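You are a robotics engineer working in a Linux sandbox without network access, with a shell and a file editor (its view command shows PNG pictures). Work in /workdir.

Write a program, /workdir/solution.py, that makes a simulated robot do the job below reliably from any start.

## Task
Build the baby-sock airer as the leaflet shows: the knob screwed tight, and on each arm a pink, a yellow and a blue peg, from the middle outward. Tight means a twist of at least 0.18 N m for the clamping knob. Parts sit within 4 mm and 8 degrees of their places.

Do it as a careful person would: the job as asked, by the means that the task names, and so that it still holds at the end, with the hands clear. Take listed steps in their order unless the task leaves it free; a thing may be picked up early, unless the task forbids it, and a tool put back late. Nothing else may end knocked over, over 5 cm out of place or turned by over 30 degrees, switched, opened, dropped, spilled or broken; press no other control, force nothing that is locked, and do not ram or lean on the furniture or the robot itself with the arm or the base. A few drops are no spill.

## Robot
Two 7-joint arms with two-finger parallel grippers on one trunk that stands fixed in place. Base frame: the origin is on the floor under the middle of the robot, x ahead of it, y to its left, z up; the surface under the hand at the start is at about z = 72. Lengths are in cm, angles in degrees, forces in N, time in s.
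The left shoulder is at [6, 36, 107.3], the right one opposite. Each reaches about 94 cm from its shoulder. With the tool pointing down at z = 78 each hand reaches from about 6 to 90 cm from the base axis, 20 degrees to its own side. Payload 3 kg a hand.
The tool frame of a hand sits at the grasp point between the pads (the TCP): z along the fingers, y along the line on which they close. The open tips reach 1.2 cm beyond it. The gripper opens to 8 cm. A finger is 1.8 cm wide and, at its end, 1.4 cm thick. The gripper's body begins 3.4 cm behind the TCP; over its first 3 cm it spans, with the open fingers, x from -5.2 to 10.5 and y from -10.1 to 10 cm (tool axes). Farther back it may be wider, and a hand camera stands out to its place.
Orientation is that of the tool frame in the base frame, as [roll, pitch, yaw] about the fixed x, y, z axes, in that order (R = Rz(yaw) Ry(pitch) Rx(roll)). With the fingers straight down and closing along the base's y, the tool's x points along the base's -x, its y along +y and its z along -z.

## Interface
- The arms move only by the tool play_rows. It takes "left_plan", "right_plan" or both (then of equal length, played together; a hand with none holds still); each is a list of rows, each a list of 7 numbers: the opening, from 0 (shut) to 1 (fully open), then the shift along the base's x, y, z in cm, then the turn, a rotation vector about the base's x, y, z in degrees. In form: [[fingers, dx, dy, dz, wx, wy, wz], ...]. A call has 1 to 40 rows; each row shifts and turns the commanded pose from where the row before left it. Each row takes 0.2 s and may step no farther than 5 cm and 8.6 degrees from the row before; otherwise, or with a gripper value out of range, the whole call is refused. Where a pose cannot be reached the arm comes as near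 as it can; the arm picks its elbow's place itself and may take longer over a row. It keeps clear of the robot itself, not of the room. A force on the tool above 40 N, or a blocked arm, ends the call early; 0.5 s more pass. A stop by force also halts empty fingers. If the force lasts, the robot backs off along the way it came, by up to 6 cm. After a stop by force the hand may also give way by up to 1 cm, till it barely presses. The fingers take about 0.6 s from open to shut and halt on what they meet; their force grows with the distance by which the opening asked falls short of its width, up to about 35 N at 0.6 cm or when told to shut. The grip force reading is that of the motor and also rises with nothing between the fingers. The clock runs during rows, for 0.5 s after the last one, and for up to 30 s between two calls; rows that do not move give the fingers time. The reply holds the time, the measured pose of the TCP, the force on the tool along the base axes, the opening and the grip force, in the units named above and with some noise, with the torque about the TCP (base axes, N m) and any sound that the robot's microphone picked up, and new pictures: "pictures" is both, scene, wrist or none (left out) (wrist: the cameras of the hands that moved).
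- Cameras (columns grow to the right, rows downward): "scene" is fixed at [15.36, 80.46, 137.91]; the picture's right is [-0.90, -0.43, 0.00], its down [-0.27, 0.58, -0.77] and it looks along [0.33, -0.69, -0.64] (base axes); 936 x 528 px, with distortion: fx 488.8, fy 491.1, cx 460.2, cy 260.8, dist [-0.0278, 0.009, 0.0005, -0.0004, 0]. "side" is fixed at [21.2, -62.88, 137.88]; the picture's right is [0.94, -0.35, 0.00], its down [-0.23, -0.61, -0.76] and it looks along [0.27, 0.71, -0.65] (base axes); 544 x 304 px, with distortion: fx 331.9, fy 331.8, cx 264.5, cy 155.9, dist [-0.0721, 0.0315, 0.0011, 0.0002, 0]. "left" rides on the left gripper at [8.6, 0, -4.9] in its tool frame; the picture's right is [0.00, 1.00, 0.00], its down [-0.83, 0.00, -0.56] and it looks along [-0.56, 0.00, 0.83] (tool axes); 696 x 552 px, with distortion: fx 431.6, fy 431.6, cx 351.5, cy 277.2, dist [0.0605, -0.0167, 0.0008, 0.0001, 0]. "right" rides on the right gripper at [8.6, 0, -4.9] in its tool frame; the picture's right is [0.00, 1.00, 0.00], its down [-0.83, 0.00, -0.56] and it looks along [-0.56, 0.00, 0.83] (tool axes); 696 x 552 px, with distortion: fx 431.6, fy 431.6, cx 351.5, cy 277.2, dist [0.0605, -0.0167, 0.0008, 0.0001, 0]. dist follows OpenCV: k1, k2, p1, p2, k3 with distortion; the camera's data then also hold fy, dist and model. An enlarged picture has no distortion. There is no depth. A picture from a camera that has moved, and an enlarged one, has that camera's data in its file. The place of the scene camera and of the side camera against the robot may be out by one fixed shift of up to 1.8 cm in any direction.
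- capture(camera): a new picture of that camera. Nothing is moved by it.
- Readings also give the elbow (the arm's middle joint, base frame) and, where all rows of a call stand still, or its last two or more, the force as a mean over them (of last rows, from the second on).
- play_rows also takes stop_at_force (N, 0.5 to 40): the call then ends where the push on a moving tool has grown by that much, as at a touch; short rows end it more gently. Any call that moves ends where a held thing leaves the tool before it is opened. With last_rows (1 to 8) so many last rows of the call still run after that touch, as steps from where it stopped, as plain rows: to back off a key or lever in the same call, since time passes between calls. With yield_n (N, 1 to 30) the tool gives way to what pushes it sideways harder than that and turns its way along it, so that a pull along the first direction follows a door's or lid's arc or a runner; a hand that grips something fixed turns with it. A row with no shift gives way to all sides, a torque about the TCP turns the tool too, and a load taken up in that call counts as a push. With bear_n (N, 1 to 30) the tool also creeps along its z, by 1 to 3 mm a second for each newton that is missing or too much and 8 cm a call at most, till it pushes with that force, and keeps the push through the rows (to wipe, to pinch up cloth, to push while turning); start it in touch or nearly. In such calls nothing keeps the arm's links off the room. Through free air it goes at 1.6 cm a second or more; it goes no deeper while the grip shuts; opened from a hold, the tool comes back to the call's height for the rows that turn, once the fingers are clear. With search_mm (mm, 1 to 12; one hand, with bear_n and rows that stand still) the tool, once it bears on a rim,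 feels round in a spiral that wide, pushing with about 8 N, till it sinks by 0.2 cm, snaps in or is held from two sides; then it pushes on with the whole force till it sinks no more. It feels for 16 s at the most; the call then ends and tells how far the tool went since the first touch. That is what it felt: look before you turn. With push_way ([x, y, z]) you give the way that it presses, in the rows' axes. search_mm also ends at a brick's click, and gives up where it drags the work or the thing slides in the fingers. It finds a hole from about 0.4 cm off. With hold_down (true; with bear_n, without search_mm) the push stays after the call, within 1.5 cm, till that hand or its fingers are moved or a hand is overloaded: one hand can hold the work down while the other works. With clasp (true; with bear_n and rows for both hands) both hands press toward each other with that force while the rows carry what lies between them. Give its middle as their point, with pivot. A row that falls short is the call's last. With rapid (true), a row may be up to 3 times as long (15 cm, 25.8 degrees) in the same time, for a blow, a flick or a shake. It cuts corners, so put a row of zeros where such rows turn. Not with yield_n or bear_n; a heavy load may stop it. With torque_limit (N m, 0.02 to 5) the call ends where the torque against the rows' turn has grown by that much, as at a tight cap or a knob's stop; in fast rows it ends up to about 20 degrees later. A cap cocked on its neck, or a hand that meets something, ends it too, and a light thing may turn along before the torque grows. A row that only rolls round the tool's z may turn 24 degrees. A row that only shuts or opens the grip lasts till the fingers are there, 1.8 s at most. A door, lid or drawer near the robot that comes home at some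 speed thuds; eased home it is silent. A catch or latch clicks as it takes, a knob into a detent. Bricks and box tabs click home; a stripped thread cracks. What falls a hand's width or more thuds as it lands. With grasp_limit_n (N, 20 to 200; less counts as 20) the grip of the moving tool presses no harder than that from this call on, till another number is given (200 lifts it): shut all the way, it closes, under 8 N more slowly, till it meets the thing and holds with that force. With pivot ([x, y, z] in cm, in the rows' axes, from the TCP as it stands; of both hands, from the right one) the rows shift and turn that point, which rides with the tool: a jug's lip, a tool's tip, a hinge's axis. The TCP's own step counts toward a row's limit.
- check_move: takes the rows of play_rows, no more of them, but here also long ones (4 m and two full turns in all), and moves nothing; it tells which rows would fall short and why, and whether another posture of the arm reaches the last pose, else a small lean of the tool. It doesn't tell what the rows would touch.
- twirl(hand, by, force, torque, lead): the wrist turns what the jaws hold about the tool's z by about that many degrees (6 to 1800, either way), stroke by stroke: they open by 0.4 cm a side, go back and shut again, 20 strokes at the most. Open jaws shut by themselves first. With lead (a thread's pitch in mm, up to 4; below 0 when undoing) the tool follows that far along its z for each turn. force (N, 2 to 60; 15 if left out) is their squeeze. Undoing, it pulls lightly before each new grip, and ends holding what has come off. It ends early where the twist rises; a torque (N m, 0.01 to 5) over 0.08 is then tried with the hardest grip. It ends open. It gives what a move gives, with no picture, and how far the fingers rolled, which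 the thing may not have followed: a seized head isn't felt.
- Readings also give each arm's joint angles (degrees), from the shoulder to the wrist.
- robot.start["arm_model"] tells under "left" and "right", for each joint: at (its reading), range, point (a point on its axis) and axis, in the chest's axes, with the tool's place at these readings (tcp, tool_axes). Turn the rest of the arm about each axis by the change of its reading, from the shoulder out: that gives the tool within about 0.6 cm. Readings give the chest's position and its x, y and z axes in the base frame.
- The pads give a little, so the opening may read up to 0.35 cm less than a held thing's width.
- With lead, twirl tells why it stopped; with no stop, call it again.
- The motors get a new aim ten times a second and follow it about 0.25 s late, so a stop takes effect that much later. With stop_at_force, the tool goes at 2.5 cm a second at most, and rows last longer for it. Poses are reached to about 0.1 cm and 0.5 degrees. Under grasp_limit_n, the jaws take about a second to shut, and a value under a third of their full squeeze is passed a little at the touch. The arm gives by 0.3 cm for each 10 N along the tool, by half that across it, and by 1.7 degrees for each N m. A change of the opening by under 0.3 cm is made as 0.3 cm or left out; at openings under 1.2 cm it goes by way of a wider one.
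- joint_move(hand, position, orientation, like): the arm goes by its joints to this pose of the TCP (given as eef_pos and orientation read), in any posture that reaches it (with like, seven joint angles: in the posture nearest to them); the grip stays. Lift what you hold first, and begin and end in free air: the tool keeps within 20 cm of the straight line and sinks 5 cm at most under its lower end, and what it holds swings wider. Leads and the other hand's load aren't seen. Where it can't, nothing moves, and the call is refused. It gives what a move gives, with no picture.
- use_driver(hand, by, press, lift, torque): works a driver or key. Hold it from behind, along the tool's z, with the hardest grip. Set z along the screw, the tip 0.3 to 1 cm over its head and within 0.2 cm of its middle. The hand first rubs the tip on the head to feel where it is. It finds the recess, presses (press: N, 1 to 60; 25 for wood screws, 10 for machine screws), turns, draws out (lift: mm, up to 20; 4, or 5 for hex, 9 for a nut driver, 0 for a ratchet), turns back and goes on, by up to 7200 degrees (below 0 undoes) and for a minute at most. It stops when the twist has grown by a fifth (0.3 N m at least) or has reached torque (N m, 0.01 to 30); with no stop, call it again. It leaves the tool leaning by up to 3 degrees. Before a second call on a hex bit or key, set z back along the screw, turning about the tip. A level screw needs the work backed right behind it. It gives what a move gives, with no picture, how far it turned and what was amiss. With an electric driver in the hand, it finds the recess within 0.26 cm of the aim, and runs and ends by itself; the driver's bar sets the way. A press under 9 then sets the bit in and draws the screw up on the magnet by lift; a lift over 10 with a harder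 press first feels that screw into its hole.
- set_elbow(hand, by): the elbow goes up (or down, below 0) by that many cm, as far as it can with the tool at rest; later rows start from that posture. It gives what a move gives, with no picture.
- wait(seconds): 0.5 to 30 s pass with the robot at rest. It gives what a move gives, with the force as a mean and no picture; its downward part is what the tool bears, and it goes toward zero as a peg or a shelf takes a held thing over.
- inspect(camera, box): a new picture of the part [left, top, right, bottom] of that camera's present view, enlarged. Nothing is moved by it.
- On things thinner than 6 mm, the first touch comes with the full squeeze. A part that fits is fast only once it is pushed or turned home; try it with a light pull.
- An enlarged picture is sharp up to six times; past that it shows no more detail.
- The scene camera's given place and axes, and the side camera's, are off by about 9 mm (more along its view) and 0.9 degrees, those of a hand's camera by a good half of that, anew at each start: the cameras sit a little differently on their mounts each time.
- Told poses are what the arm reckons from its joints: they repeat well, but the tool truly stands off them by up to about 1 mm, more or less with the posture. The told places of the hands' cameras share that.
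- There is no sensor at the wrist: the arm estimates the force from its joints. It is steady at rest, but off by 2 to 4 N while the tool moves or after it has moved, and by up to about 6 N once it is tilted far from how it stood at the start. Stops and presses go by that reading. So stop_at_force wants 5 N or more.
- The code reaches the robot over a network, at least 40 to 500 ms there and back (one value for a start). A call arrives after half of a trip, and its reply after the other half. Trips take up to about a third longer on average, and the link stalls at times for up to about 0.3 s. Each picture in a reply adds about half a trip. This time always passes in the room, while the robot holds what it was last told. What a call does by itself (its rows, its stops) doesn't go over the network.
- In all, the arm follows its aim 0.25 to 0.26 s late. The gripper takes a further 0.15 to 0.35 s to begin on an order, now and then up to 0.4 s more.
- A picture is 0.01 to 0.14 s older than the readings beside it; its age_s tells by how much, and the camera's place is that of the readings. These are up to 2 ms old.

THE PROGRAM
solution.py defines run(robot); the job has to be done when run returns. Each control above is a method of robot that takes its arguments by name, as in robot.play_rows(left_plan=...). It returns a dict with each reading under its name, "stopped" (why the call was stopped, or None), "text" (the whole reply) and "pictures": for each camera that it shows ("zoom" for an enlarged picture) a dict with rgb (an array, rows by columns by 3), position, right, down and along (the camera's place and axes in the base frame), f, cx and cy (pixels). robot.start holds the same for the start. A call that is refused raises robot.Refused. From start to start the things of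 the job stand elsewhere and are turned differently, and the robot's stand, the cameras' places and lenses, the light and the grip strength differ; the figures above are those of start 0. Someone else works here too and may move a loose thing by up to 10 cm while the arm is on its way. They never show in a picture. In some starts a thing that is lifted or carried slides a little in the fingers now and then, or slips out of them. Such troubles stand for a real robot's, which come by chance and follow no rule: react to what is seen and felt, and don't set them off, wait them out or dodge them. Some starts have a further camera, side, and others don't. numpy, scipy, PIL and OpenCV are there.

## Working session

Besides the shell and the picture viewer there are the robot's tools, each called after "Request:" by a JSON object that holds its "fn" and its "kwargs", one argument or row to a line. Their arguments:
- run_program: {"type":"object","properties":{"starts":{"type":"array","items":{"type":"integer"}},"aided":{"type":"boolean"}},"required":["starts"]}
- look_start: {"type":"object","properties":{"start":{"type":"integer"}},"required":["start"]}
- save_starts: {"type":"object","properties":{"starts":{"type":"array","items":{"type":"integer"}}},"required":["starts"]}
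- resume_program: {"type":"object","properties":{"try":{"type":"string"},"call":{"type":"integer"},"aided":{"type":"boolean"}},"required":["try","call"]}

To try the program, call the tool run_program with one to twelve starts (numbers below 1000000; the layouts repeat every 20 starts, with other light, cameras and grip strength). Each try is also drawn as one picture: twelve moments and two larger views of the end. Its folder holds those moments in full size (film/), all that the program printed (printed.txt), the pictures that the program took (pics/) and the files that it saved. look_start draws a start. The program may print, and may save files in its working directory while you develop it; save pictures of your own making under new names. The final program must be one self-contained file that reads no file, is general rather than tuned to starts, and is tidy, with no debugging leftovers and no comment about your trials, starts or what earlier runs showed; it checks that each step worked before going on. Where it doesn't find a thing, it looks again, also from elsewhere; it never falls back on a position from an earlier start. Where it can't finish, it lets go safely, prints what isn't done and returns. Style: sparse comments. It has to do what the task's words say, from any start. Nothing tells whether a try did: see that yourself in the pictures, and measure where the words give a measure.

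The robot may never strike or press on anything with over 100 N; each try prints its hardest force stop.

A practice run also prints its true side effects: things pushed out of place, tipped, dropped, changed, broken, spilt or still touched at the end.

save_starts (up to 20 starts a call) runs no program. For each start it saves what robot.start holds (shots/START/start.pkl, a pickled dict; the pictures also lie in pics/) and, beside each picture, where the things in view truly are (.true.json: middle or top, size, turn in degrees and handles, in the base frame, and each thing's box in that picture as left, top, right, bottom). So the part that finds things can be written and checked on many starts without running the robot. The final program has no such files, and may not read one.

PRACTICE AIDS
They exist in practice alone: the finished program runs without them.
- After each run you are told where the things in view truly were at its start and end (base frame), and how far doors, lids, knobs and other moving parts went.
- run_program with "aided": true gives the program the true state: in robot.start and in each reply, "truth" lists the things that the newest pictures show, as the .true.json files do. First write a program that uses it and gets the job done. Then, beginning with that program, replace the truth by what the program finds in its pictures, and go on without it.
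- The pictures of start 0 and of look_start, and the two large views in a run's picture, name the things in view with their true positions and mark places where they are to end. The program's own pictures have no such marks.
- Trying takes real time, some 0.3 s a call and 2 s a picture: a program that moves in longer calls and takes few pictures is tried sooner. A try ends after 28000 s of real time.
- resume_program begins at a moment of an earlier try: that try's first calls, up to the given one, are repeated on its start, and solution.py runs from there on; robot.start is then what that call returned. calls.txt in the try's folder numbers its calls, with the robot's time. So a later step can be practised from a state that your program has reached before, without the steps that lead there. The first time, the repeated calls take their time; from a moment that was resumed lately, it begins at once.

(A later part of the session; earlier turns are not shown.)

```bash
cd /workdir; ls; ls src dev; cat dev/make.sh; wc -l src/*
```

```text
dev
pics
runs
shots
solution.py
src
src_011
src_012
src_027
src_029
src_031
src_033
src_034
src_035
start0
dev:
arms.py
ba.py
base.py
dry.py
dryall.sh
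ed.py
fing.py
fing2.py
fits.py
ho.py
last.py
lib.py
lines.npy
make.sh
mc.py
mont.py
mounts.pkl
refind.py
replay.py
resume.py
rough.py
sf.py
state.py
sum.py
why.py
widths.py
x_cap.py
x_drop.py
x_drop2.py
x_lean.py
x_pry.py
x_tw.py
x_two.py
x_wait.py

src:
00_head.py
05_dev.py
10_geom.py
20_shapes.py
30_vision.py
40_kin.py
50_hand.py
60_parts.py
70_world.py
80_build.py
#!/bin/bash
cd /workdir
if [ "$1" = final ]; then cat src/*.py | grep -v '#DEV' > solution.py; else cat src/*.py $1 > solution.py; fi
python3 -c "import ast;ast.parse(open('/workdir/solution.py').read())" && wc -l solution.py
    16 src/00_head.py
    23 src/05_dev.py
    57 src/10_geom.py
   243 src/20_shapes.py
   261 src/30_vision.py
    67 src/40_kin.py
   202 src/50_hand.py
   105 src/60_parts.py
   272 src/70_world.py
   882 src/80_build.py
  2128 total
```

```bash
cd /workdir; cat src/80_build.py
```

```text
# ---------------------------------------------------------------- building

class Joint:
    """How a part goes onto its support.

    seats: its possible final poses on the support. marks: heights over the seat
    at which it enters something, the first being where it first may touch.
    tip: the point of the part that has to be aimed.
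    """

    def __init__(self, support, seats, marks, tip=(0, 0, 0), sight=0.8):
        self.support, self.seats, self.marks = support, seats, marks
        self.tip, self.sight = np.array(tip, float), sight
        self.seat, self.short, self.part = seats[0], 0.0, None

    def goal(self, height=0.0):
        return self.support.pose @ self.seat @ shift(z=height)

    def has(self, part):
        """Whether the part is in this joint, if only partly."""
        offset = apply(inv(self.goal()), part.pose[:3, 3])
        return norm(offset[:2]) < 0.8 and -1 < offset[2] < self.marks[0] + 0.3


SMALL_LEANS, ALL_LEANS = (0, 12, 22), (0, 12, 22, 32, 40, 47, 54, 65)
STAND_BACK = 14
Option = namedtuple("Option", "cost hand part grasp width joint seat short spare", defaults=[0.0, 1.3])


class Builder:
    def __init__(self, robot):
        self.hands = self.left, self.right = Hand(robot, "left"), Hand(robot, "right")
        self.left.other, self.right.other = self.right, self.left
        self.table = Table()
        self.busy, self.front = self.left, np.inf

    # -- moving about

    def move_both(self, goals):
        routes = [hand.route(goal) for hand, goal in zip(self.hands, goals)]
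        count = max(map(len, routes)) + 1
        for first in range(0, count, 40):
            plans = {}
            for hand, route in zip(self.hands, routes):
                plans.update(hand.plan((route + [route[-1]] * count)[first:min(first + 40, count)]))
            if self.left.call("play_rows", **plans)["stopped"]:
                raise Setback("a hand was stopped on its way")

    def room_for(self, hand, pose, opening, without=(), touching=()):
        """The least spare room of the fingers and of the hand's body at this pose."""
        return min(self.table.clearance(apply(pose, finger_points(opening)), [*without, *touching]),
                   self.table.clearance(hand.body(pose), without) - 0.4)

    def headroom(self, hand, pose, without=()):
        """The least spare room of the hand's body as it comes down to this pose."""
        points = (hand.body(pose) + np.arange(1, 19)[:, None, None] * EZ).reshape(-1, 3)
        low = points[:, 2] <= max(self.table.height + 21, points[:, 2].min())
        return self.table.clearance(points[low], without)

    def is_free(self, hand, poses, margin):
        held = [hand.holds] if hand.holds else []
        for pose in poses:
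            if self.room_for(hand, pose, max(hand.width, hand.opening), held) < margin:
                return False
            for part in held:
                if self.table.clearance(apply(pose @ part.local, part.shape.points[::3]), held) < margin:
                    return False
        return True

    def way_to(self, hand, goal):
        """Up, across and down, no higher than the things between demand."""
        start = hand.aim
        base, free = min(start[2, 3], goal[2, 3]), []
        for z in np.arange(base, max(base, self.table.height + 42) + 1, 2.0):
            over_start, over_goal = (shift(z=max(0, z - pose[2, 3])) @ pose for pose in (start, goal))
            up = rows_between(start, over_start) if z > start[2, 3] + 0.01 else []
            down = rows_between(over_goal, goal, pace=3.0) if z > goal[2, 3] + 0.01 else []
            across = hand.route(over_goal, over_start)
            between = [nudge(a, gap(a, b) / 2) for a, b in zip([over_start] + across, across)]
            if self.is_free(hand, between + across[:-1], 1.8):
                free.append(up + across + down)
                if len(free) == 3 or hand.arm.reaches(across):
                    return free[0 if len(free) == 3 else -1]
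        return free[0] if free else up + across + down

    def go(self, hand, goal, last=()):
        """Travel to the goal, and on through the poses last."""
        self.make_way(hand, goal)
        if hand.twisted() and not hand.holds:
            self.back_off(hand)
        for _ in range(2):
            way = [*self.way_to(hand, goal), *last]
            before = way[-2] if len(way) > 1 else hand.aim
            way.insert(-1, nudge(before, gap(before, way[-1]) * 0.8))
            stopped = hand.follow(way)
            self.check_hold(hand)
            miss = gap(hand.pose, way[-1])
            if norm(miss[:3]) < 0.6 and norm(miss[3:]) < 2.5:
                return
            self.back_off(hand)
            if stopped:
                break
        raise Setback(f"the {hand.name} hand did not get there ({stopped or 'out of reach'})")

    def intrusion(self, pose):
        """How far the hand reaches toward the leaflet, which leans back behind the foot."""
        x, _, z = (apply(pose, BODY_POINTS[::7]) - (self.front, 0, self.table.height)).T
        return np.max((x - 0.57 * z)[z < 29], initial=0)

    def back_off(self, hand):
        up = shift(z=max(0, self.table.height + 34 - hand.aim[2, 3])) @ hand.aim
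        if hand.arm.reaches(up):
            hand.follow(rows_between(hand.aim, up))
        hand.follow(rows_between(hand.aim, hand.eased(up[2, 3])))
        self.check_hold(hand)
        hand.untwist()

    def park(self, hand, aside=50):
        goal = shift(40, aside * hand.side, self.table.height + 36) @ DOWN
        for _ in range(2):
            hand.follow(self.way_to(hand, goal))
            self.check_hold(hand)
            if norm(gap(hand.pose, goal)[:3]) < 3:
                return
            self.back_off(hand)

    def make_way(self, hand, goal):
        other = hand.other
        if (goal[1, 3] - other.pose[1, 3]) * hand.side < 40:
            aside = np.clip(goal[1, 3] * other.side + 48, 50, 66)
            if other.pose[1, 3] * other.side < aside - 3:
                self.park(other, aside)

    def check_hold(self, hand):
        """Where the opening has changed, shut the fingers again and see what is left between them."""
        part = hand.holds
        if not part or abs(hand.width - part.width) < 0.075:
            return
        log("NOTE width", part.width, hand.width)  #DEV
        hand.grip(0)
        before, part.width = part.width, hand.width
        if hand.width < 0.25:
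            part.lose()
            hand.holds = None
            log("DROP", part.name, part.middle)  #DEV
            raise Setback(f"the {part.name} left the fingers")
        if abs(hand.width - before) > 0.4:
            raise Setback(f"the {part.name} slipped in the fingers")

    # -- looking

    def calibrate(self, hand, views, parts):
        """Find how the camera sits on the hand, from its fingers and from parts seen in all views."""
        mount, table = hand.mount, self.table
        pairs = [(view, marks, ()) for view in views for marks in FINGER_MARKS]
        pairs += [(view, p.shape, table.screens(view, p.shape, p.pose, [p])) for view in views for p in parts]
        first = 7 + 7 * len(views)
        poses = [table.standing(p.pose, p.kind.height) for p in parts]

        def placed(x):
            return [shift(z=x[6]) @ nudge(pose, step) for pose, step in zip(poses, x[first:].reshape(-1, 6))]

        def locate(x):
            seat, errors = nudge(mount, x[:6]), x[7:first].reshape(-1, 7)
            local = [inv(CAMERA @ seat) @ shift(y=side * (view.width / 2 + error[6]))
                     for view, error in zip(views, errors) for side in (1, -1)]
            cameras = [inv(nudge(view.told @ seat, error)) for view, error in zip(views, errors)]
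            return local + [camera @ pose for camera in cameras for pose in placed(x)]

        sigma = [0.5, 0.5, 0.7, 0.4, 0.4, 0.4, 0.1] + ([0.04] * 6 + [0.01]) * len(views)
        sigma += [0.4, 0.4, 0.03, 0.1, 0.1, 1] * len(parts)
        x, _, hits = solve(pairs, locate, sigma, 0.8 if parts else 0.5)
        hand.mount = nudge(mount, x[:6])
        for view in views:
            view.pose = view.told @ hand.mount
        for part, pose in zip(parts, placed(x)):
            part.pose = pose
        log("calibrate", hand.name, gap(np.eye(4), hand.mount), x[6:7], np.array([h.mean() if len(h) else 0 for h in hits]))  #DEV
        return table.height + x[6]

    def find_fingers(self, hand, view):
        """A first guess at the camera's seat, from where the fingers show."""
        field = edge_directions(view, 3.0)
        steps = np.arange(-1.2, 1.21, 0.08)
        offsets = np.float32(list(itertools.product(steps, steps, np.arange(-2.1, 2.11, 0.15))))
        scores = np.zeros(len(offsets))
        for marks, side in zip(FINGER_MARKS, (1, -1)):
            local = inv(CAMERA) @ shift(y=side * view.width / 2)
            points = np.float32(apply(local, marks.points[::3]))
            along = view.pixels(points + 0.01 * marks.along[::3] @ local[:3, :3].T) - view.pixels(points)
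            ny, nx = unit(along).T * [[-1], [1]]
            values = cv2.remap(field, np.float32(view.pixels(points - offsets[:, None])), None, cv2.INTER_NEAREST)
            scores += values.reshape(len(offsets), -1) @ np.c_[nx * nx - ny * ny, 2 * nx * ny].ravel()
        hand.mount = shift(*offsets[scores.argmax()])
        self.calibrate(hand, [view], [])

    def survey(self):
        """Calibrate the hands' cameras and find all the parts."""
        table = self.table
        views = {hand: [] for hand in self.hands}
        targets = {self.left: np.array([48, 30, table.height]), self.right: np.array([48, -20, table.height])}
        self.move_both([hand.viewpoint(targets[hand], 53, lean=29) for hand in self.hands])
        for hand in self.hands:
            view = hand.look()
            hand.wood = wood_tone(view)[0]
            self.find_fingers(hand, view)
            views[hand].append(view)
        table.take_stock(views[self.left] + views[self.right], 0.72)
        marks = {self.left: table.named("dish") + table.named("hub"), self.right: table.named("arm")}
        targets.update({hand: np.mean([p.middle for p in parts], axis=0) for hand, parts in marks.items() if parts})
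        for yaw, opening in ((65, 3.0), (-50, 7.0)):
            self.left.opening = self.right.opening = opening
            self.move_both([hand.viewpoint(targets[hand], distance, yaw, 10)
                            for hand, distance in zip(self.hands, (41, 34))])
            for hand in self.hands:
                views[hand].append(hand.look())
        table.height = np.mean([self.calibrate(hand, views[hand], marks[hand] + table.named("foot"))
                                for hand in self.hands])
        table.take_stock(views[self.left] + views[self.right], 0.62)
        table.find_tray(views[self.left])
        table.find_rack(views[self.right])
        for p in table.parts: log("part", p.name, p.middle, round(yaw_of(p.pose), 1), round(tilt_of(p.pose), 1))  #DEV
        self.complete_stock()
        self.front = table.named("foot")[0].middle[0] + 15

    def complete_stock(self):
        """Look from other places for whatever is missing, at last also for fallen parts."""
        table = self.table
        for y, x in itertools.product((38, -25, 5, 55, -45), (42, 56)):
            if not table.missing():
                return
            log("NOTE missing", table.missing())  #DEV
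            for hand, pose in self.lookouts(np.array([x, y, table.height]), 48, (29, 20))[:1]:
                views = [self.look_from(hand, pose)]
                table.take_stock(views, 0.62)
                if "mast" in table.missing():
                    table.find_tray(views)
                if any(KINDS[name].shape is PEG for name in table.missing()):
                    table.find_rack(views)
        while table.missing():
            kind = KINDS[table.missing()[0]]
            stand = table.rack if kind.shape in (ARM, PEG) else table.tray
            part = Part(kind, shift(48, 0, table.height) if stand is None else stand)
            part.lose()
            table.parts.append(part)
            self.find(part)

    def lookouts(self, target, distance, leans, hands=()):
        """Reachable poses from which a free hand sees the target, the easiest first."""
        found = []
        for hand in hands or [hand for hand in self.hands if not hand.holds]:
            poses = [hand.viewpoint(target, distance, yaw, lean) for yaw in range(-180, 180, 30) for lean in leans]
            joints, costs = hand.arm.inverse(poses)
            for pose, wrist, cost in zip(poses, joints[:, 6], costs):
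                if np.isinf(cost) or self.intrusion(pose):
                    continue
                if min(self.room_for(hand, pose, 8), self.headroom(hand, pose)) > 2:
                    hidden = hidden_by(self.table.solids(), target + square(2, 2), (pose @ CAMERA)[:3, 3]).mean()
                    cost += 4 * hidden + abs(wrist - hand.joints[6]) / 150 + hand.crossing(pose)
                    found.append((cost, hand, pose))
        return [entry[1:] for entry in sorted(found, key=lambda entry: entry[0])]

    def look_from(self, hand, pose, points=None):
        hand.opening = 8.0
        self.go(hand, pose)
        return hand.look(points)

    def look_around(self, hand, target, size):
        """Close pictures of the target from two sides."""
        views, frame = [], target + size * np.vstack([np.eye(3), -np.eye(3)])
        for _ in range(2):
            for _, pose in self.lookouts(target, 26, (0,), [hand]) + self.lookouts(target, 38, (0, 10), [hand]):
                if all(view.pose[:3, 2] @ (pose @ CAMERA)[:3, 2] < 0.8 for view in views):
                    views.append(self.look_from(hand, pose, frame))
                    break
        return views

    def find(self, part, niches=()):
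        """Look for a part that is not where it should be, ever farther from there."""
        table, shape = self.table, part.shape
        log("find", part.name, part.middle); dev_table(table, part, niches)  #DEV
        size = norm(shape.high - shape.low) / 2 + 4
        niches = [part.home, *niches] + [part.home @ shift(z=PEG_NECK)] * (shape is PEG)
        for step in ((0, 0), (0, 16), (0, -16), (-10, 0), (12, 0), (0, 36), (0, -36)):
            for hand, pose in self.lookouts(np.r_[part.middle[:2] + step, table.height + 3], 38, (29, 20))[:1]:
                above = self.look_from(hand, pose)
                guesses = table.suspects(above, part, niches)
                for _ in range(2):
                    if not guesses:
                        break
                    spots = np.array([apply(guess, shape.middle) for guess in guesses])
                    near = norm(spots - spots[0], axis=1) < size
                    views = [above] + self.look_around(hand, spots[0], size)
                    pose = table.identify(views, part, list(itertools.compress(guesses, near))[:8], niches)
< truncated lines 296-590 >
...twist)
            elif force == 5:
                force = 7
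            else:
                return height < rest + 0.45
        # A peg that still stands on its neck drops in once it is let go, or else is taken again.
        return True

    def insert(self, hand, joint):
        part = hand.holds
        for attempt, bias in enumerate((0, 0, 0.15, -0.2)):
            if not self.sight(hand, joint, 2 if attempt or part.shape is ARM else 1):
                self.find_airer()
                continue
            # The held part's distance from the camera is what is least sure.
            part.local = shift(x=bias) @ part.local
            self.line_up(hand, joint)
            if (part.shape is not ARM or self.tenon_enters(hand, joint)) and self.sink(hand, joint):
                return
            log("NOTE caught", part.name)  #DEV
            lift = joint.marks[0] + joint.sight - self.tip_error(hand, joint)[2]
            hand.follow(rows_between(hand.aim, shift(*joint.goal()[:3, 2] * lift) @ hand.aim, pace=1.0))
            self.check_hold(hand)
        raise Setback(f"the {part.name} does not go in")

    def let_go(self, hand, support):
        part, hand.holds = hand.holds, None
        part.attach(support)
        hand.grip(part.width + 0.95)
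        return part

    def set_down(self, hand, place):
        """Lay the held part down at this pose, or else on what is under it."""
        goal = place @ inv(hand.holds.local)
        with contextlib.suppress(Setback):
            self.go(hand, shift(z=8) @ goal)
        if hand.holds:
            low = shift(z=goal[2, 3] - hand.aim[2, 3]) @ hand.aim
            hand.follow(rows_between(hand.aim, low, pace=0.5), stop_at_force=6)
            self.let_go(hand, None).lose()
            hand.rise(6)

    def standoff(self, hand, part, joint):
        """How high the part stands over its seat in a new picture (inf: it is not there)."""
        part.local = joint.seat
        view = hand.look(np.vstack([apply(part.pose, part.shape.corners), joint.goal()[:3, 3] + square(3, 3)]))
        if part.shape is PEG:
            self.check_support([view], joint)
            result = self.table.refit_peg(view, part)
        else:
            sagging = [part.pose @ turn(y=a) for a in (2, 4, 6, -2) if part.shape is ARM]
            offsets = square(0.6, 0.2, np.arange(0, joint.marks[0], 0.2))
            result = self.table.refit([view], part, (0.15, 0.15, 0.1, 3, 3, 3), offsets, sagging, np.zeros(3))
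        offset = gap(np.eye(4), inv(joint.goal()) @ result.pose)
        log("  seated", offset, round(result.share, 2))  #DEV
        if result.share < 0.55:
            return np.inf
        part.pose = result.pose
        return offset[2]

    def release(self, hand, joint):
        part = self.let_go(hand, joint.support)
        hand.rise(7 if part.shape in (DISH, MAST, HUB) else 4)
        height = self.standoff(hand, part, joint)
        if np.isinf(height):
            part.lose()
        if height > 0.35:
            part.attach(None)
            raise Setback(f"the {part.name} is not in its place")

    def come_afresh(self, hand):
        """Leave the knob, and come back to it in an easier posture."""
        poses = turned(hand.aim, 12)
        pose = poses[hand.arm.inverse(poses)[1].argmin()]
        log("NOTE afresh", hand.joints)  #DEV
        hand.grip(5)
        hand.rise(6)
        self.back_off(hand)
        self.go(hand, shift(z=4) @ pose)
        hand.follow(rows_between(hand.aim, pose, pace=0.5), stop_at_force=8)

    def twirl(self, hand, way, most):
        """Turn the knob until something stops it; returns how far, and whether it is tight."""
        rolled, limit = 0.0, {"torque": TIGHT} if way > 0 else {}
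        for _ in range(8):
            reply = hand.call("twirl", hand=hand.name, by=way * float(np.clip(most - rolled, 90, 1300)),
                              force=30, lead=way * PITCH, **limit)
            hand.aim, hand.opening = hand.pose, hand.width
            gained, tight = abs(reply.get("fingers rolled", 0)), "torque asked" in (reply["stopped"] or "")
            rolled += gained
            if tight or rolled > most - 30:
                break
            if gained < 45:
                self.come_afresh(hand)
        return rolled, tight

    def screw(self, hand, joint):
        """Turn the knob down its stud until it clamps the arms; undo it if it binds early."""
        part = self.let_go(hand, joint.support)
        (point, _, depth, _), axis = part.kind.sites[0], joint.goal(THREAD)
        upright = axis @ shift(*point) @ turn(z=yaw_of(inv(axis) @ hand.pose @ DOWN)) @ DOWN @ shift(z=-depth)
        hand.follow(rows_between(hand.aim, upright) + [upright])
        full = 3600 * THREAD / PITCH
        rolled, tight = self.twirl(hand, 1, 2 * full)
        home = self.standoff(hand, part, joint) < 0.3 or abs(rolled - full) < 300
        if not home:
            self.twirl(hand, -1, min(rolled, full) + 180)
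            hand.grip(part.width + 0.95)
        hand.rise(6)
        self.back_off(hand)
        if not home:
            part.lose()
            raise Setback("the knob does not take the thread")
        if not tight:
            raise Impasse("the knob is screwed down but does not tighten")

    # -- fallen parts

    def pickups(self, part):
        """Ways to pinch a fallen part, the easiest first, each with the grasp once the pads have squared it."""
        poses, grips = [], []
        for (pinch, width), back in itertools.product(part.kind.pinches(), (0, 0.3)):
            pose = shift(z=back) @ part.pose @ pinch
            slope = np.degrees(np.arcsin(np.clip(pose[2, 1], -1, 1)))
            skew = slope - np.clip(slope, -15, 15)
            pose = nudge(pose, np.r_[0, 0, 0, skew * unit(np.cross(EZ, pose[:3, 1]))], apply(pose, 0.5 * EZ))
            if abs(slope) < 55 and tilt_of(pose @ DOWN) < 50:
                poses.append(pose)
                grips.append((pinch, width, 1 + abs(skew) / 20, back))
        found, stay = [], Joint(part, [np.eye(4)], [0])
        for hand in self.hands if poses else ():
            for cost, pose, (pinch, width, spare, back) in zip(self.effort(hand, np.array(poses))[0], poses, grips):
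                room = 5 * self.room_for(hand, pose, width + spare, touching=[part]) if np.isfinite(cost) else 0
                room = min(room, self.headroom(hand, pose, [part]) - 0.3) if room > 0 else 0
                if room > 0:
                    cost += 5 * spare + 12 * back + 3 * part.tries(pose) + 6 * max(0, 0.6 - room)
                    pick = Option(cost, hand, part, inv(part.pose) @ pose, width, stay, None, spare=spare)
                    found.append((pick, pinch))
        return sorted(found, key=lambda entry: entry[0].cost)

    def meeting(self, pick, pinch, joints):
        """How the other hand can take over a pinched part; the option's part stands where the hands meet."""
        giver, taker, found = pick.hand, pick.hand.other, []
        places = [(joint, seat) for joint in joints for seat in joint.seats]
        spots = np.array([shift(44, 0, self.table.height + 34) @ turn(z=yaw) @ turn(y=pitch)
                          for yaw in (0, 25, -25) for pitch in (0, -30)])
        for grasp, width, cost in pick.part.kind.grasps((0, 20, -20, 35, -35)):
            if not -0.8 < grasp[:3, 2] @ pinch[:3, 2] < 0.5 or not hands_clear(inv(pinch) @ grasp, pick.width, width):
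                continue
            up, left = -unit(grasp[:3, 2] + pinch[:3, 2]), unit(grasp[:3, 2] - pinch[:3, 2]) * giver.side
            level = np.eye(4)
            level[:3, :3] = np.cross(left, up), left, up
            poses = spots @ level @ shift(*-grasp[:3, 3])
            awkward = sum(hand.arm.inverse(poses @ tool @ shift(z=-back))[1]
                          for hand, tool in ((giver, pinch), (taker, grasp)) for back in (0, STAND_BACK))
            puts = self.effort(taker, np.array([joint.support.pose @ seat @ grasp for joint, seat in places]))[0]
            offered = Part(pick.part.kind, poses[awkward.argmin()])
            found += [Option(total, taker, offered, grasp, width, *place)
                      for total, place in zip(cost + puts + awkward.min(), places) if np.isfinite(total)]
        return self.with_room(sorted(found, key=lambda option: option.cost))

    def relay(self, parts, joints):
        """A way to pinch one of the parts from which the other hand can take it on."""
        ways = (way for part in parts for way in self.pickups(part))
        return next((way for way in ways if self.meeting(*way, joints)), None)

    def hand_over(self, pick, pinch, joints):
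        """Pick up a part that lies the wrong way, and pass it to the other hand."""
        part, giver, taker = pick.part, pick.hand, pick.hand.other
        dev_table(self.table, part)  #DEV
        log("NOTE pinch", giver.name, pinch[:3, 3], pinch[:3, 2], round(tilt_of(part.pose @ pick.grasp @ DOWN)))  #DEV
        self.take(pick)
        part.local, part.site = inv(pinch), pinch[:3, 3]
        seen = False
        for _ in range(2):
            seen |= self.check_grasp(giver, giver.look(apply(part.pose, part.shape.corners)))
            option = seen and self.meeting(pick, inv(part.local), joints)
            if not option:
                raise Setback(f"the {part.name} sits badly in the fingers")
            log("NOTE meet", round(option.cost, 1), option.grasp[:3, 3], option.grasp[:3, 2])  #DEV
            self.go(giver, option.part.pose @ inv(part.local))
        taker.untwist()
        goal, taker.opening = part.pose @ option.grasp, option.width + 1.3
        ready, near = goal @ shift(z=-STAND_BACK), goal @ shift(z=-4)
        taker.follow(self.way_to(taker, ready) + rows_between(ready, near, pace=2))
        if norm(gap(taker.pose, near)) < 2:
            taker.follow(rows_between(taker.aim, goal, pace=0.5), stop_at_force=8)
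        log("NOTE taker miss", gap(taker.pose, goal))  #DEV
        if norm(gap(taker.pose, goal)[:3]) < 0.35 and self.seize(option._replace(part=part)):
            self.busy, giver.holds, part.home = taker, None, part.origin
            giver.grip(pick.width + 1.3)
        empty = self.busy.other
        empty.follow(rows_between(empty.aim, empty.aim @ shift(z=-STAND_BACK), pace=1.5))
        self.park(empty)
        if empty is taker:
            raise Setback(f"the {part.name} could not be passed from hand to hand")
        return option._replace(part=part)

    # -- the job

    def fetch(self, parts, joints):
        """Get one of the parts into a hand that can fit it; returns the option taken."""
        relay = self.relay([part for part in parts if tilt_of(part.pose) > 45], joints)
        option = not relay and (self.choose(parts, joints) or self.choose(parts, joints, cramped=True))
        if option:
            self.take(option)
            return option
        relay = relay or self.relay(parts, joints)
        if not relay:
            dev_table(self.table, parts[0])  #DEV
            raise Impasse(f"no hand can take the {parts[0].name} to its place")
        return self.hand_over(*relay, joints)

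    def mount(self, name, joints):
        """Put one part of this name into one of the joints."""
        log("=====", name)  #DEV
        parts = [part for part in self.table.named(name) if not part.seated]
        niches = [joint.goal(height) for joint in joints for height in (0, *joint.marks)]
        trouble = f"the {name} cannot be brought to its place"
        for _ in range(9):
            try:
                for part in parts:
                    if part.lost:
                        self.find(part, niches)
                begun = [([part], [joint]) for part in parts for joint in joints if joint.has(part)]
                option = self.fetch(*(begun[0] if begun else (parts, joints)))
                hand, part, joint = option.hand, option.part, option.joint
                joint.seat, joint.short = option.seat, option.short
                self.insert(hand, joint)
                (self.screw if part.shape is KNOB else self.release)(hand, joint)
                part.seated, joint.part = True, part
                return
            except Setback as why:
                log("SETBACK", why)  #DEV
                trouble = why
                if self.busy.holds:
                    self.set_down(self.busy, self.busy.holds.home)
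        raise Impasse(trouble)

    def fill(self, name, *joints):
        while not all(joint.part for joint in joints):
            self.mount(name, [joint for joint in joints if not joint.part])
        return [joint.part for joint in joints]

    def build(self):
        self.survey()
        foot = self.table.named("foot")[0]
        self.fill("dish", Joint(foot, turned(shift(z=FOOT_TOP), 8), [SOCKET_TOP - FOOT_TOP], sight=9))
        foot.seated = True
        socket = Joint(foot, turned(shift(z=SOCKET_FLOOR), 4), [SOCKET_TOP - SOCKET_FLOOR])
        mast, = self.fill("mast", socket)
        spigot = Joint(mast, turned(shift(z=COLLAR_TOP), 4), [STUD_TOP - COLLAR_TOP, SPIGOT_TOP - COLLAR_TOP], sight=3)
        hub, = self.fill("hub", spigot)
        mortises = [Joint(hub, [seat @ shift(x=MORTISE)], [2.0], (0, 0, -2), sight=1.5)
                    for seat in turned(shift(z=HUB_TOP), 4)]
        arms = self.fill("arm", *mortises)
        clamp = COLLAR_TOP + HUB_TOP + ARM_TOP
        self.fill("knob", Joint(mast, turned(shift(z=clamp), 6), [STUD_TOP - clamp, THREAD], sight=3))
        # The knob draws the parts flat onto their seats, and may turn the foot a little.
        for joint in (socket, spigot, *mortises):
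            joint.part.local = joint.seat @ turn(z=yaw_of(inv(joint.seat) @ joint.part.local))
        self.find_airer()
        slots = {colour: [Joint(arm, turned(shift(x, 0, ARM_TOP), 2), [PEG_TIP, PEG_NECK], (0, 0, -PEG_TIP))
                          for arm in arms] for colour, x in SLOTS.items()}
        for _ in range(3):
            for colour, joints in slots.items():
                self.fill(f"{colour} peg", *joints)
            if self.look_over(sum(slots.values(), [])):
                return
        raise Impasse("not all pegs stay in their slots")

    def withdraw(self):
        for hand in (self.busy, self.busy.other):
            with contextlib.suppress(Setback):
                if hand.holds:
                    self.set_down(hand, hand.holds.home)
                self.park(hand)

    def undone(self):
        left = {name: count - sum(part.seated for part in self.table.named(name)) for name, count in NEEDED.items()}
        return ", ".join(f"{count} x {name}" for name, count in left.items() if count and name != "foot")


def run(robot):
    builder = Builder(robot)
    try:
        builder.build()
    except (Setback, Impasse) as why:
        print(f"Not finished: {why}. Still to be fitted: {builder.undone()}.")
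        log("NOTE Not finished:", why)  #DEV
    finally:
        builder.withdraw()
    dev_end(builder)  #DEV
```

```bash
cd /workdir; sed -n 292,595p src/80_build.py
```

```text
                    spots = np.array([apply(guess, shape.middle) for guess in guesses])
                    near = norm(spots - spots[0], axis=1) < size
                    views = [above] + self.look_around(hand, spots[0], size)
                    pose = table.identify(views, part, list(itertools.compress(guesses, near))[:8], niches)
                    if pose is not None:
                        part.pose, part.lost = pose, False
                        log("FOUND", part.name, part.middle, "tilt", round(tilt_of(pose)), "yaw", round(yaw_of(pose)))  #DEV
                        return
                    guesses = list(itertools.compress(guesses, ~near))
        raise Impasse(f"the {part.name} cannot be found")

    def overviews(self):
        """Pictures of the airer from above, one after the other."""
        top = apply(self.table.named("foot")[0].pose, STUD_TOP * EZ)
        for hand, pose in self.lookouts(top, 34, (29, 15))[:5:2]:
            yield self.look_from(hand, pose)

    def find_airer(self):
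        return any(self.table.refit_airer(view) for view in self.overviews())

    def look_over(self, joints):
        """Check that each joint still has its peg; returns whether all do."""
        for view in self.overviews():
            joints = [j for j in joints if colour_share([view], j.part.kind.colour, apply(j.part.pose, PEG_FACE)) < 0.2]
            log("NOTE doubtful", [j.part.name for j in joints])  #DEV
            if not joints:
                return True
        for joint in joints:
            joint.part.lose()
            joint.part = None
        return False

    # -- taking and placing

    def effort(self, hand, poses):
        """How awkward it is for the hand to come down to each pose, and its wrist angle there."""
        flat = poses.reshape(-1, 4, 4)
        joints, awkward = hand.arm.inverse(np.r_[flat, shift(z=7) @ flat])
        cost = awkward.reshape(2, -1).max(0)
        cost += [tilt_of(pose @ DOWN) / 20 + hand.crossing(pose) + self.intrusion(pose) for pose in flat]
        return cost.reshape(poses.shape[:-2]), joints[:len(flat), 6].reshape(poses.shape[:-2])

    def options(self, parts, joints, leans):
        """Ways to take one of the parts to one of the joints, the easiest first."""
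        kind, found = parts[0].kind, []
        grasps, widths, costs = map(np.array, zip(*kind.grasps({*leans, *(-lean for lean in leans)})))
        places = [(joint, seat) for joint in joints for seat in joint.seats]
        starts = np.array([part.pose @ grasps for part in parts])
        ends = np.array([joint.support.pose @ seat @ grasps for joint, seat in places])
        for hand in self.hands:
            (picks, wrists), (puts, end_wrists) = self.effort(hand, starts), self.effort(hand, ends)
            for (p, part), (g, grasp) in itertools.product(enumerate(parts), enumerate(grasps)):
                cost = costs[g] + picks[p, g] + abs(wrists[p, g] - hand.joints[6]) / 200
                cost += 1.5 * (hand is not self.busy) + 3 * part.tries(starts[p, g])
                totals = cost + puts[:, g] + np.abs(end_wrists[:, g] - wrists[p, g]) / 200
                found += [Option(total, hand, part, grasp, widths[g], *place) for total, place in zip(totals, places)
                          if np.isfinite(total) and tilt_of(starts[p, g] @ DOWN) < 55]
        return sorted(found, key=lambda option: option.cost)

    def with_room(self, options, cramped=False):
        """The first option that leaves room for the hand, if need be by letting go short of the seat."""
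        rooms, margin = {}, 0.6 if cramped else 1.1

        def fits(hand, pose, opening, part, taking):
            key = hand, pose.tobytes()
            if key not in rooms:
                rooms[key] = (self.room_for(hand, pose, min(8, opening), [part] * (not taking), [part]) > 0.12
                              and self.headroom(hand, pose, [part]) > margin)
            return rooms[key]

        concessions = ((0, 1.3), (0, 0.7), (0.4, 1.0), (0.9, 1.0), (1.6, 0.7))
        backs = (0, 0.12, 0.25, 0.45) if cramped else (0, 0.12, 0.25)
        for (short, spare), option, back in itertools.product(concessions, options, backs):
            hand, part = option.hand, option.part
            start = shift(z=back) @ part.pose @ option.grasp
            grasp = inv(part.pose) @ start
            end = shift(z=short) @ option.joint.support.pose @ option.seat @ grasp
            if fits(hand, start, option.width + spare, part, True) and fits(hand, end, option.width + 0.8, part, False):
                cost = option.cost + 3 * short + 2 * (1.3 - spare)
                return option._replace(grasp=grasp, short=short, spare=spare, cost=cost)
        return None

    def choose(self, parts, joints, cramped=False):
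        """The next move, such that the parts and joints that remain pair off well too."""
        for leans in (SMALL_LEANS, ALL_LEANS):
            options = self.options(parts, joints, leans)
            pairs = [[self.with_room([o for o in options if o.part is part and o.joint is joint], cramped)
                      for joint in joints] for part in parts]
            rows, columns = linear_sum_assignment([[o.cost if o else 1e3 for o in row] for row in pairs])
            if all(pairs[r][c] for r, c in zip(rows, columns)):
                break
        best = min(filter(None, (pairs[r][c] for r, c in zip(rows, columns))), key=lambda o: o.cost, default=None)
        if best: log("choose", best.part.name, best.hand.name, round(best.cost, 2), "lean", round(tilt_of(best.part.pose @ best.grasp @ DOWN)), round(tilt_of(best.grasp @ DOWN)), "yaw", round(yaw_of(best.grasp)), "site", best.grasp[:3, 3], "spare", best.spare, "short", best.short)  #DEV
        return best

    def reach_for(self, option):
        """Look at the part from just above it, and put the open fingers round it."""
        hand, part, grasp = option.hand, option.part, option.grasp
        hand.opening = min(8.0, option.width + option.spare)
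        hover = shift(z=7 if part.shape in (DISH, MAST) else 4)
        for _ in range(3):
            self.go(hand, hover @ part.pose @ grasp)
            corners = np.maximum(part.shape.corners * 2, [-9, -9, 0]) if part.hangs else part.shape.corners
            view = hand.look(apply(part.pose, corners))
            sigma = (0.3, 0.3, 0.15, 0.05, 0.05, 0.01) if part.hangs else (0.3, 0.3, 0.15, 0.7, 0.7, 1)
            result = self.table.refit([view], part, sigma, square(1.4, 0.2))
            if result.share < min(0.6, part.kind.match):
                part.lose()
                raise Setback(f"the {part.name} is not where it was")
            moved = norm(apply(result.pose, part.shape.middle) - part.middle)
            part.pose = result.pose
            if moved < 0.6:
                break
        goal = part.pose @ grasp
        near = shift(z=hover[2, 3] - 2) @ goal
        way = rows_between(hand.aim, near, pace=0.5) + rows_between(near, goal, pace=0.5)
        stopped = hand.follow(way, stop_at_force=8)
        log("  grasp miss", gap(hand.pose, goal))  #DEV
        if norm(gap(hand.pose, goal)[:3]) > 0.35:
            hand.rise(hover[2, 3])
            raise Setback(f"the fingers did not get round the {part.name} ({stopped})")

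    def seize(self, option):
        """Shut the fingers on the part; they open again if it is not between them."""
        hand, part, opening = option.hand, option.part, option.hand.opening
        hand.grip(0)
        if abs(hand.width + 0.1 - option.width) > 0.35:
            hand.grip(opening)
            return False
        part.home = part.pose
        part.site = min((site[0] for site in part.kind.sites), key=lambda point: norm(point - option.grasp[:3, 3]))
        part.attach(hand)
        part.local = shift(y=-apply(part.local, part.site)[1]) @ part.local
        hand.holds, part.width = part, hand.width
        return True

    def close_on(self, option):
        if not self.seize(option):
            option.hand.rise(6)
            option.part.lose()
            raise Setback(f"the fingers missed the {option.part.name}")

    def take(self, option):
        self.busy, hand, part = option.hand, option.hand, option.part
        part.tried.append(part.pose @ option.grasp)
        self.make_way(hand, option.joint.goal())
        self.reach_for(option)
        if self.table.straddles_rim(part):
            self.work_loose(option)
        else:
            self.close_on(option)
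        hand.follow(self.way_out(hand, 7.5 if part.hangs else 4.9 if part.shape is MAST else 2.3))
        part.home = shift(*gap(part.home, part.pose)[:2]) @ part.home
        self.check_hold(hand)
        dev_drop(self, option)  #DEV

    def way_out(self, hand, lift):
        """Poses that lift the held part, or draw it from under whatever overhangs it."""
        part, table = hand.holds, self.table
        column = apply(part.pose, part.shape.points[::3]) + np.arange(lift, 18, 0.5)[:, None, None] * EZ
        column = column.reshape(-1, 3)
        if table.clearance(column, [part]) < 0.1:
            for offset in sorted(square(12, 1.5, (0.6, 1.3, 2.3)), key=norm):
                raised = shift(z=offset[2]) @ hand.aim
                way = [raised, *rows_between(raised, shift(*offset) @ hand.aim, pace=1)]
                if (table.clearance(column + offset * (1, 1, 0), [part]) > 0.8 and self.is_free(hand, way, 0.1)
                        and self.headroom(hand, way[-1], [part]) > 0.3 and hand.arm.reaches(way)):
                    log("NOTE way out", offset)  #DEV
                    return way
            log("NOTE no way out")  #DEV
        return [shift(z=z) @ hand.aim for z in (0.3, *np.arange(1, lift + 0.1, 1.3))]

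    def work_loose(self, option):
        """Hold a wedged part up a little, until the tray's own weight has drawn the tray off it."""
        hand, low = option.hand, option.hand.aim
        up = rows_between(low, shift(z=1) @ low, pace=0.25)
        hand.follow(up)
        empty = hand.load(1)
        hand.follow(rows_between(hand.aim, low, pace=0.25))
        self.close_on(option)
        hand.follow(up)
        load = laden = hand.load(1)
        for _ in range(40):
            self.check_hold(hand)
            log("NOTE wedged", empty, load)  #DEV
            if load < max(empty + 0.9, laden - 1.5):
                return
            load = hand.load(30)
        hand.follow(rows_between(hand.aim, low, pace=0.25))
        self.let_go(hand, None)
        hand.rise(6)
        raise Impasse(f"the {option.part.name} is stuck on the tray")

    def check_grasp(self, hand, view):
        """Measure how the held part sits in the fingers; it may have slid between the pads."""
        part, axes = hand.holds, hand.pose[:3, :3]
        swung = [nudge(part.pose, np.r_[0, 0, 0, angle * axes[:, 1]], apply(hand.pose, 0.5 * EZ))
                 for angle in range(-30, 31, 3)]
        slid = square(1.5, 0.15)[:, [0, 2, 1]] @ axes.T
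        sigma = (0.2, 0.2, 0.2, 3, 3, 12) if part.shape is PEG else (0.12, 0.12, 0.15, 1.5, 1.5, 1.5)
        held = self.table.refit([view], part, sigma, slid, swung, part.site)
        if held.share > part.kind.match:
            part.pose = held.pose
        return held.share > part.kind.match

    def check_support(self, views, joint):
        support, seat = joint.support, joint.seat[:3, 3]
        swung = [nudge(support.pose, np.r_[0, 0, 0, 0, 0, angle], apply(support.pose, seat)) for angle in (-3, 3)]
        base = self.table.refit(views, support, (0.2, 0.2, 0.12, 1, 1, 1.5), square(1, 0.2, (0, -0.2, 0.2)), swung, seat)
        if base.share > support.kind.match:
            support.pose = base.pose
        return base.share > support.kind.match

    def sight(self, hand, joint, wanted):
        """Measure the held part, and its joint from so many sides; returns whether the joint was there."""
        part, views, held = hand.holds, [], False
        for pose in self.vantages(hand, joint)[:3]:
            self.go(hand, shift(z=1.5) @ pose, [pose])
            target = apply(joint.goal(joint.marks[0]), joint.tip)
            view = hand.look(np.vstack([apply(part.pose, part.shape.corners), target + square(2.5, 2.5)]))
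            held |= self.check_grasp(hand, view)
            view.fingers.append((part.shape, part.pose))
            if self.check_support([*views, view], joint):
                views.append(view)
            if held and len(views) >= wanted:
                break
        return bool(views)

    def aim_at(self, hand, joint, height):
        """The pose to ask of the tool for the part to be this high over its seat."""
        return nudge(hand.aim, gap(hand.pose, joint.goal(height) @ inv(hand.holds.local)))

    def tip_error(self, hand, joint):
        return apply(inv(joint.goal()) @ hand.holds.pose, joint.tip) - joint.tip

    def lower(self, hand, joint, end, force=5):
        """Lower the part along the joint's axis, slowly where it enters something."""
        height = self.tip_error(hand, joint)[2]
        poses = []
        while height > end:
            slow = [mark + 0.25 for mark in (*joint.marks, 0) if height > mark - 0.25]
            height = max(end, height - 0.5, min(height - 0.15, max(slow, default=height)))
            poses.append(self.aim_at(hand, joint, height))
        hand.follow(poses or [hand.aim], stop_at_force=force)
        self.check_hold(hand)
        log("  lower", self.tip_error(hand, joint), hand.force)  #DEV
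        return self.tip_error(hand, joint)[2]

    def vantages(self, hand, joint):
        """Poses near the joint from which the camera sees it past the held part, the best first."""
        part, support, table = hand.holds, joint.support, self.table
        over = joint.goal(joint.marks[0] + joint.sight) @ inv(part.local)
        side = unit(over[:3, 1] * (1, 1, 0))
        near = norm((support.shape.points - joint.seat[:3, 3])[:, :2], axis=1) < 3.5
        view, ranked = View(hand.robot.start["pictures"][hand.name]), []
        for x, y, z in itertools.product((0, 3, 6.3, 9), (0, 4.5, -4.5), (0, 3)):
            offset = x * np.cross(side, EZ) + y * side + z * EZ
            pose = shift(*offset) @ over
            if not offset.any() or (self.is_free(hand, [pose], 0.7) and not self.intrusion(pose)):
                view.pose = pose @ CAMERA @ hand.mount
                screens = [(part.shape, pose @ part.local), *hand.fingers(pose),
                           *table.screens(view, support.shape, support.pose, [part, support])]
                seen = near[Trace(view, support.shape, inv(view.pose) @ support.pose, screens).index].sum()
                ranked.append((norm(offset) - min(seen, 70) / 3, pose))
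        poses, apart = [pose for _, pose in sorted(ranked, key=lambda entry: entry[0])], []
        for pose in itertools.compress(poses, np.isfinite(hand.arm.inverse(poses)[1])):
            if all(norm(gap(pose, other)[:2]) > 4 for other in apart):
                apart.append(pose)
        return apart or [over]

    def line_up(self, hand, joint):
        for height in (0.55, 0.42, 0.3):
            error = self.tip_error(hand, joint)
            way = rows_between(hand.aim, self.aim_at(hand, joint, error[2]), pace=3) if norm(error[:2]) > 1 else []
            goal = self.aim_at(hand, joint, joint.marks[0] + height)
            hand.follow(way + rows_between(way[-1] if way else hand.aim, goal, pace=1.5))
            self.check_hold(hand)
            log("  line up", self.tip_error(hand, joint))  #DEV
            if norm(self.tip_error(hand, joint)[:2]) < 0.07:
                break

    def tenon_enters(self, hand, joint):
        """Dip an arm's tenon into its mortise; where it catches, the arm swivels in the fingers instead."""
        self.lower(hand, joint, joint.marks[0] - 0.8, force=7)
        self.check_grasp(hand, hand.look(apply(hand.holds.pose, ARM.corners)))
        log("  tenon", self.tip_error(hand, joint))  #DEV
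        return self.tip_error(hand, joint)[2] < joint.marks[0] - 0.4

    def sink(self, hand, joint):
        """Lower the held part until it is seated, or until its support guides it the rest of the way."""
        shape, force = hand.holds.shape, 5
        rest = THREAD if shape is KNOB else joint.short
        for twist in (0, 3, -3, 0):
            height = self.lower(hand, joint, rest + (0.05 if shape is PEG else -0.15), force)
            if height < rest + 0.25:
                break
            if shape is PEG and height < PEG_NECK + 0.4:
                log("JIGGLE", twist)  #DEV
                hand.jiggle(twist)
            elif force == 5:
                force = 7
            else:
                return height < rest + 0.45
        # A peg that still stands on its neck drops in once it is let go, or else is taken again.
```

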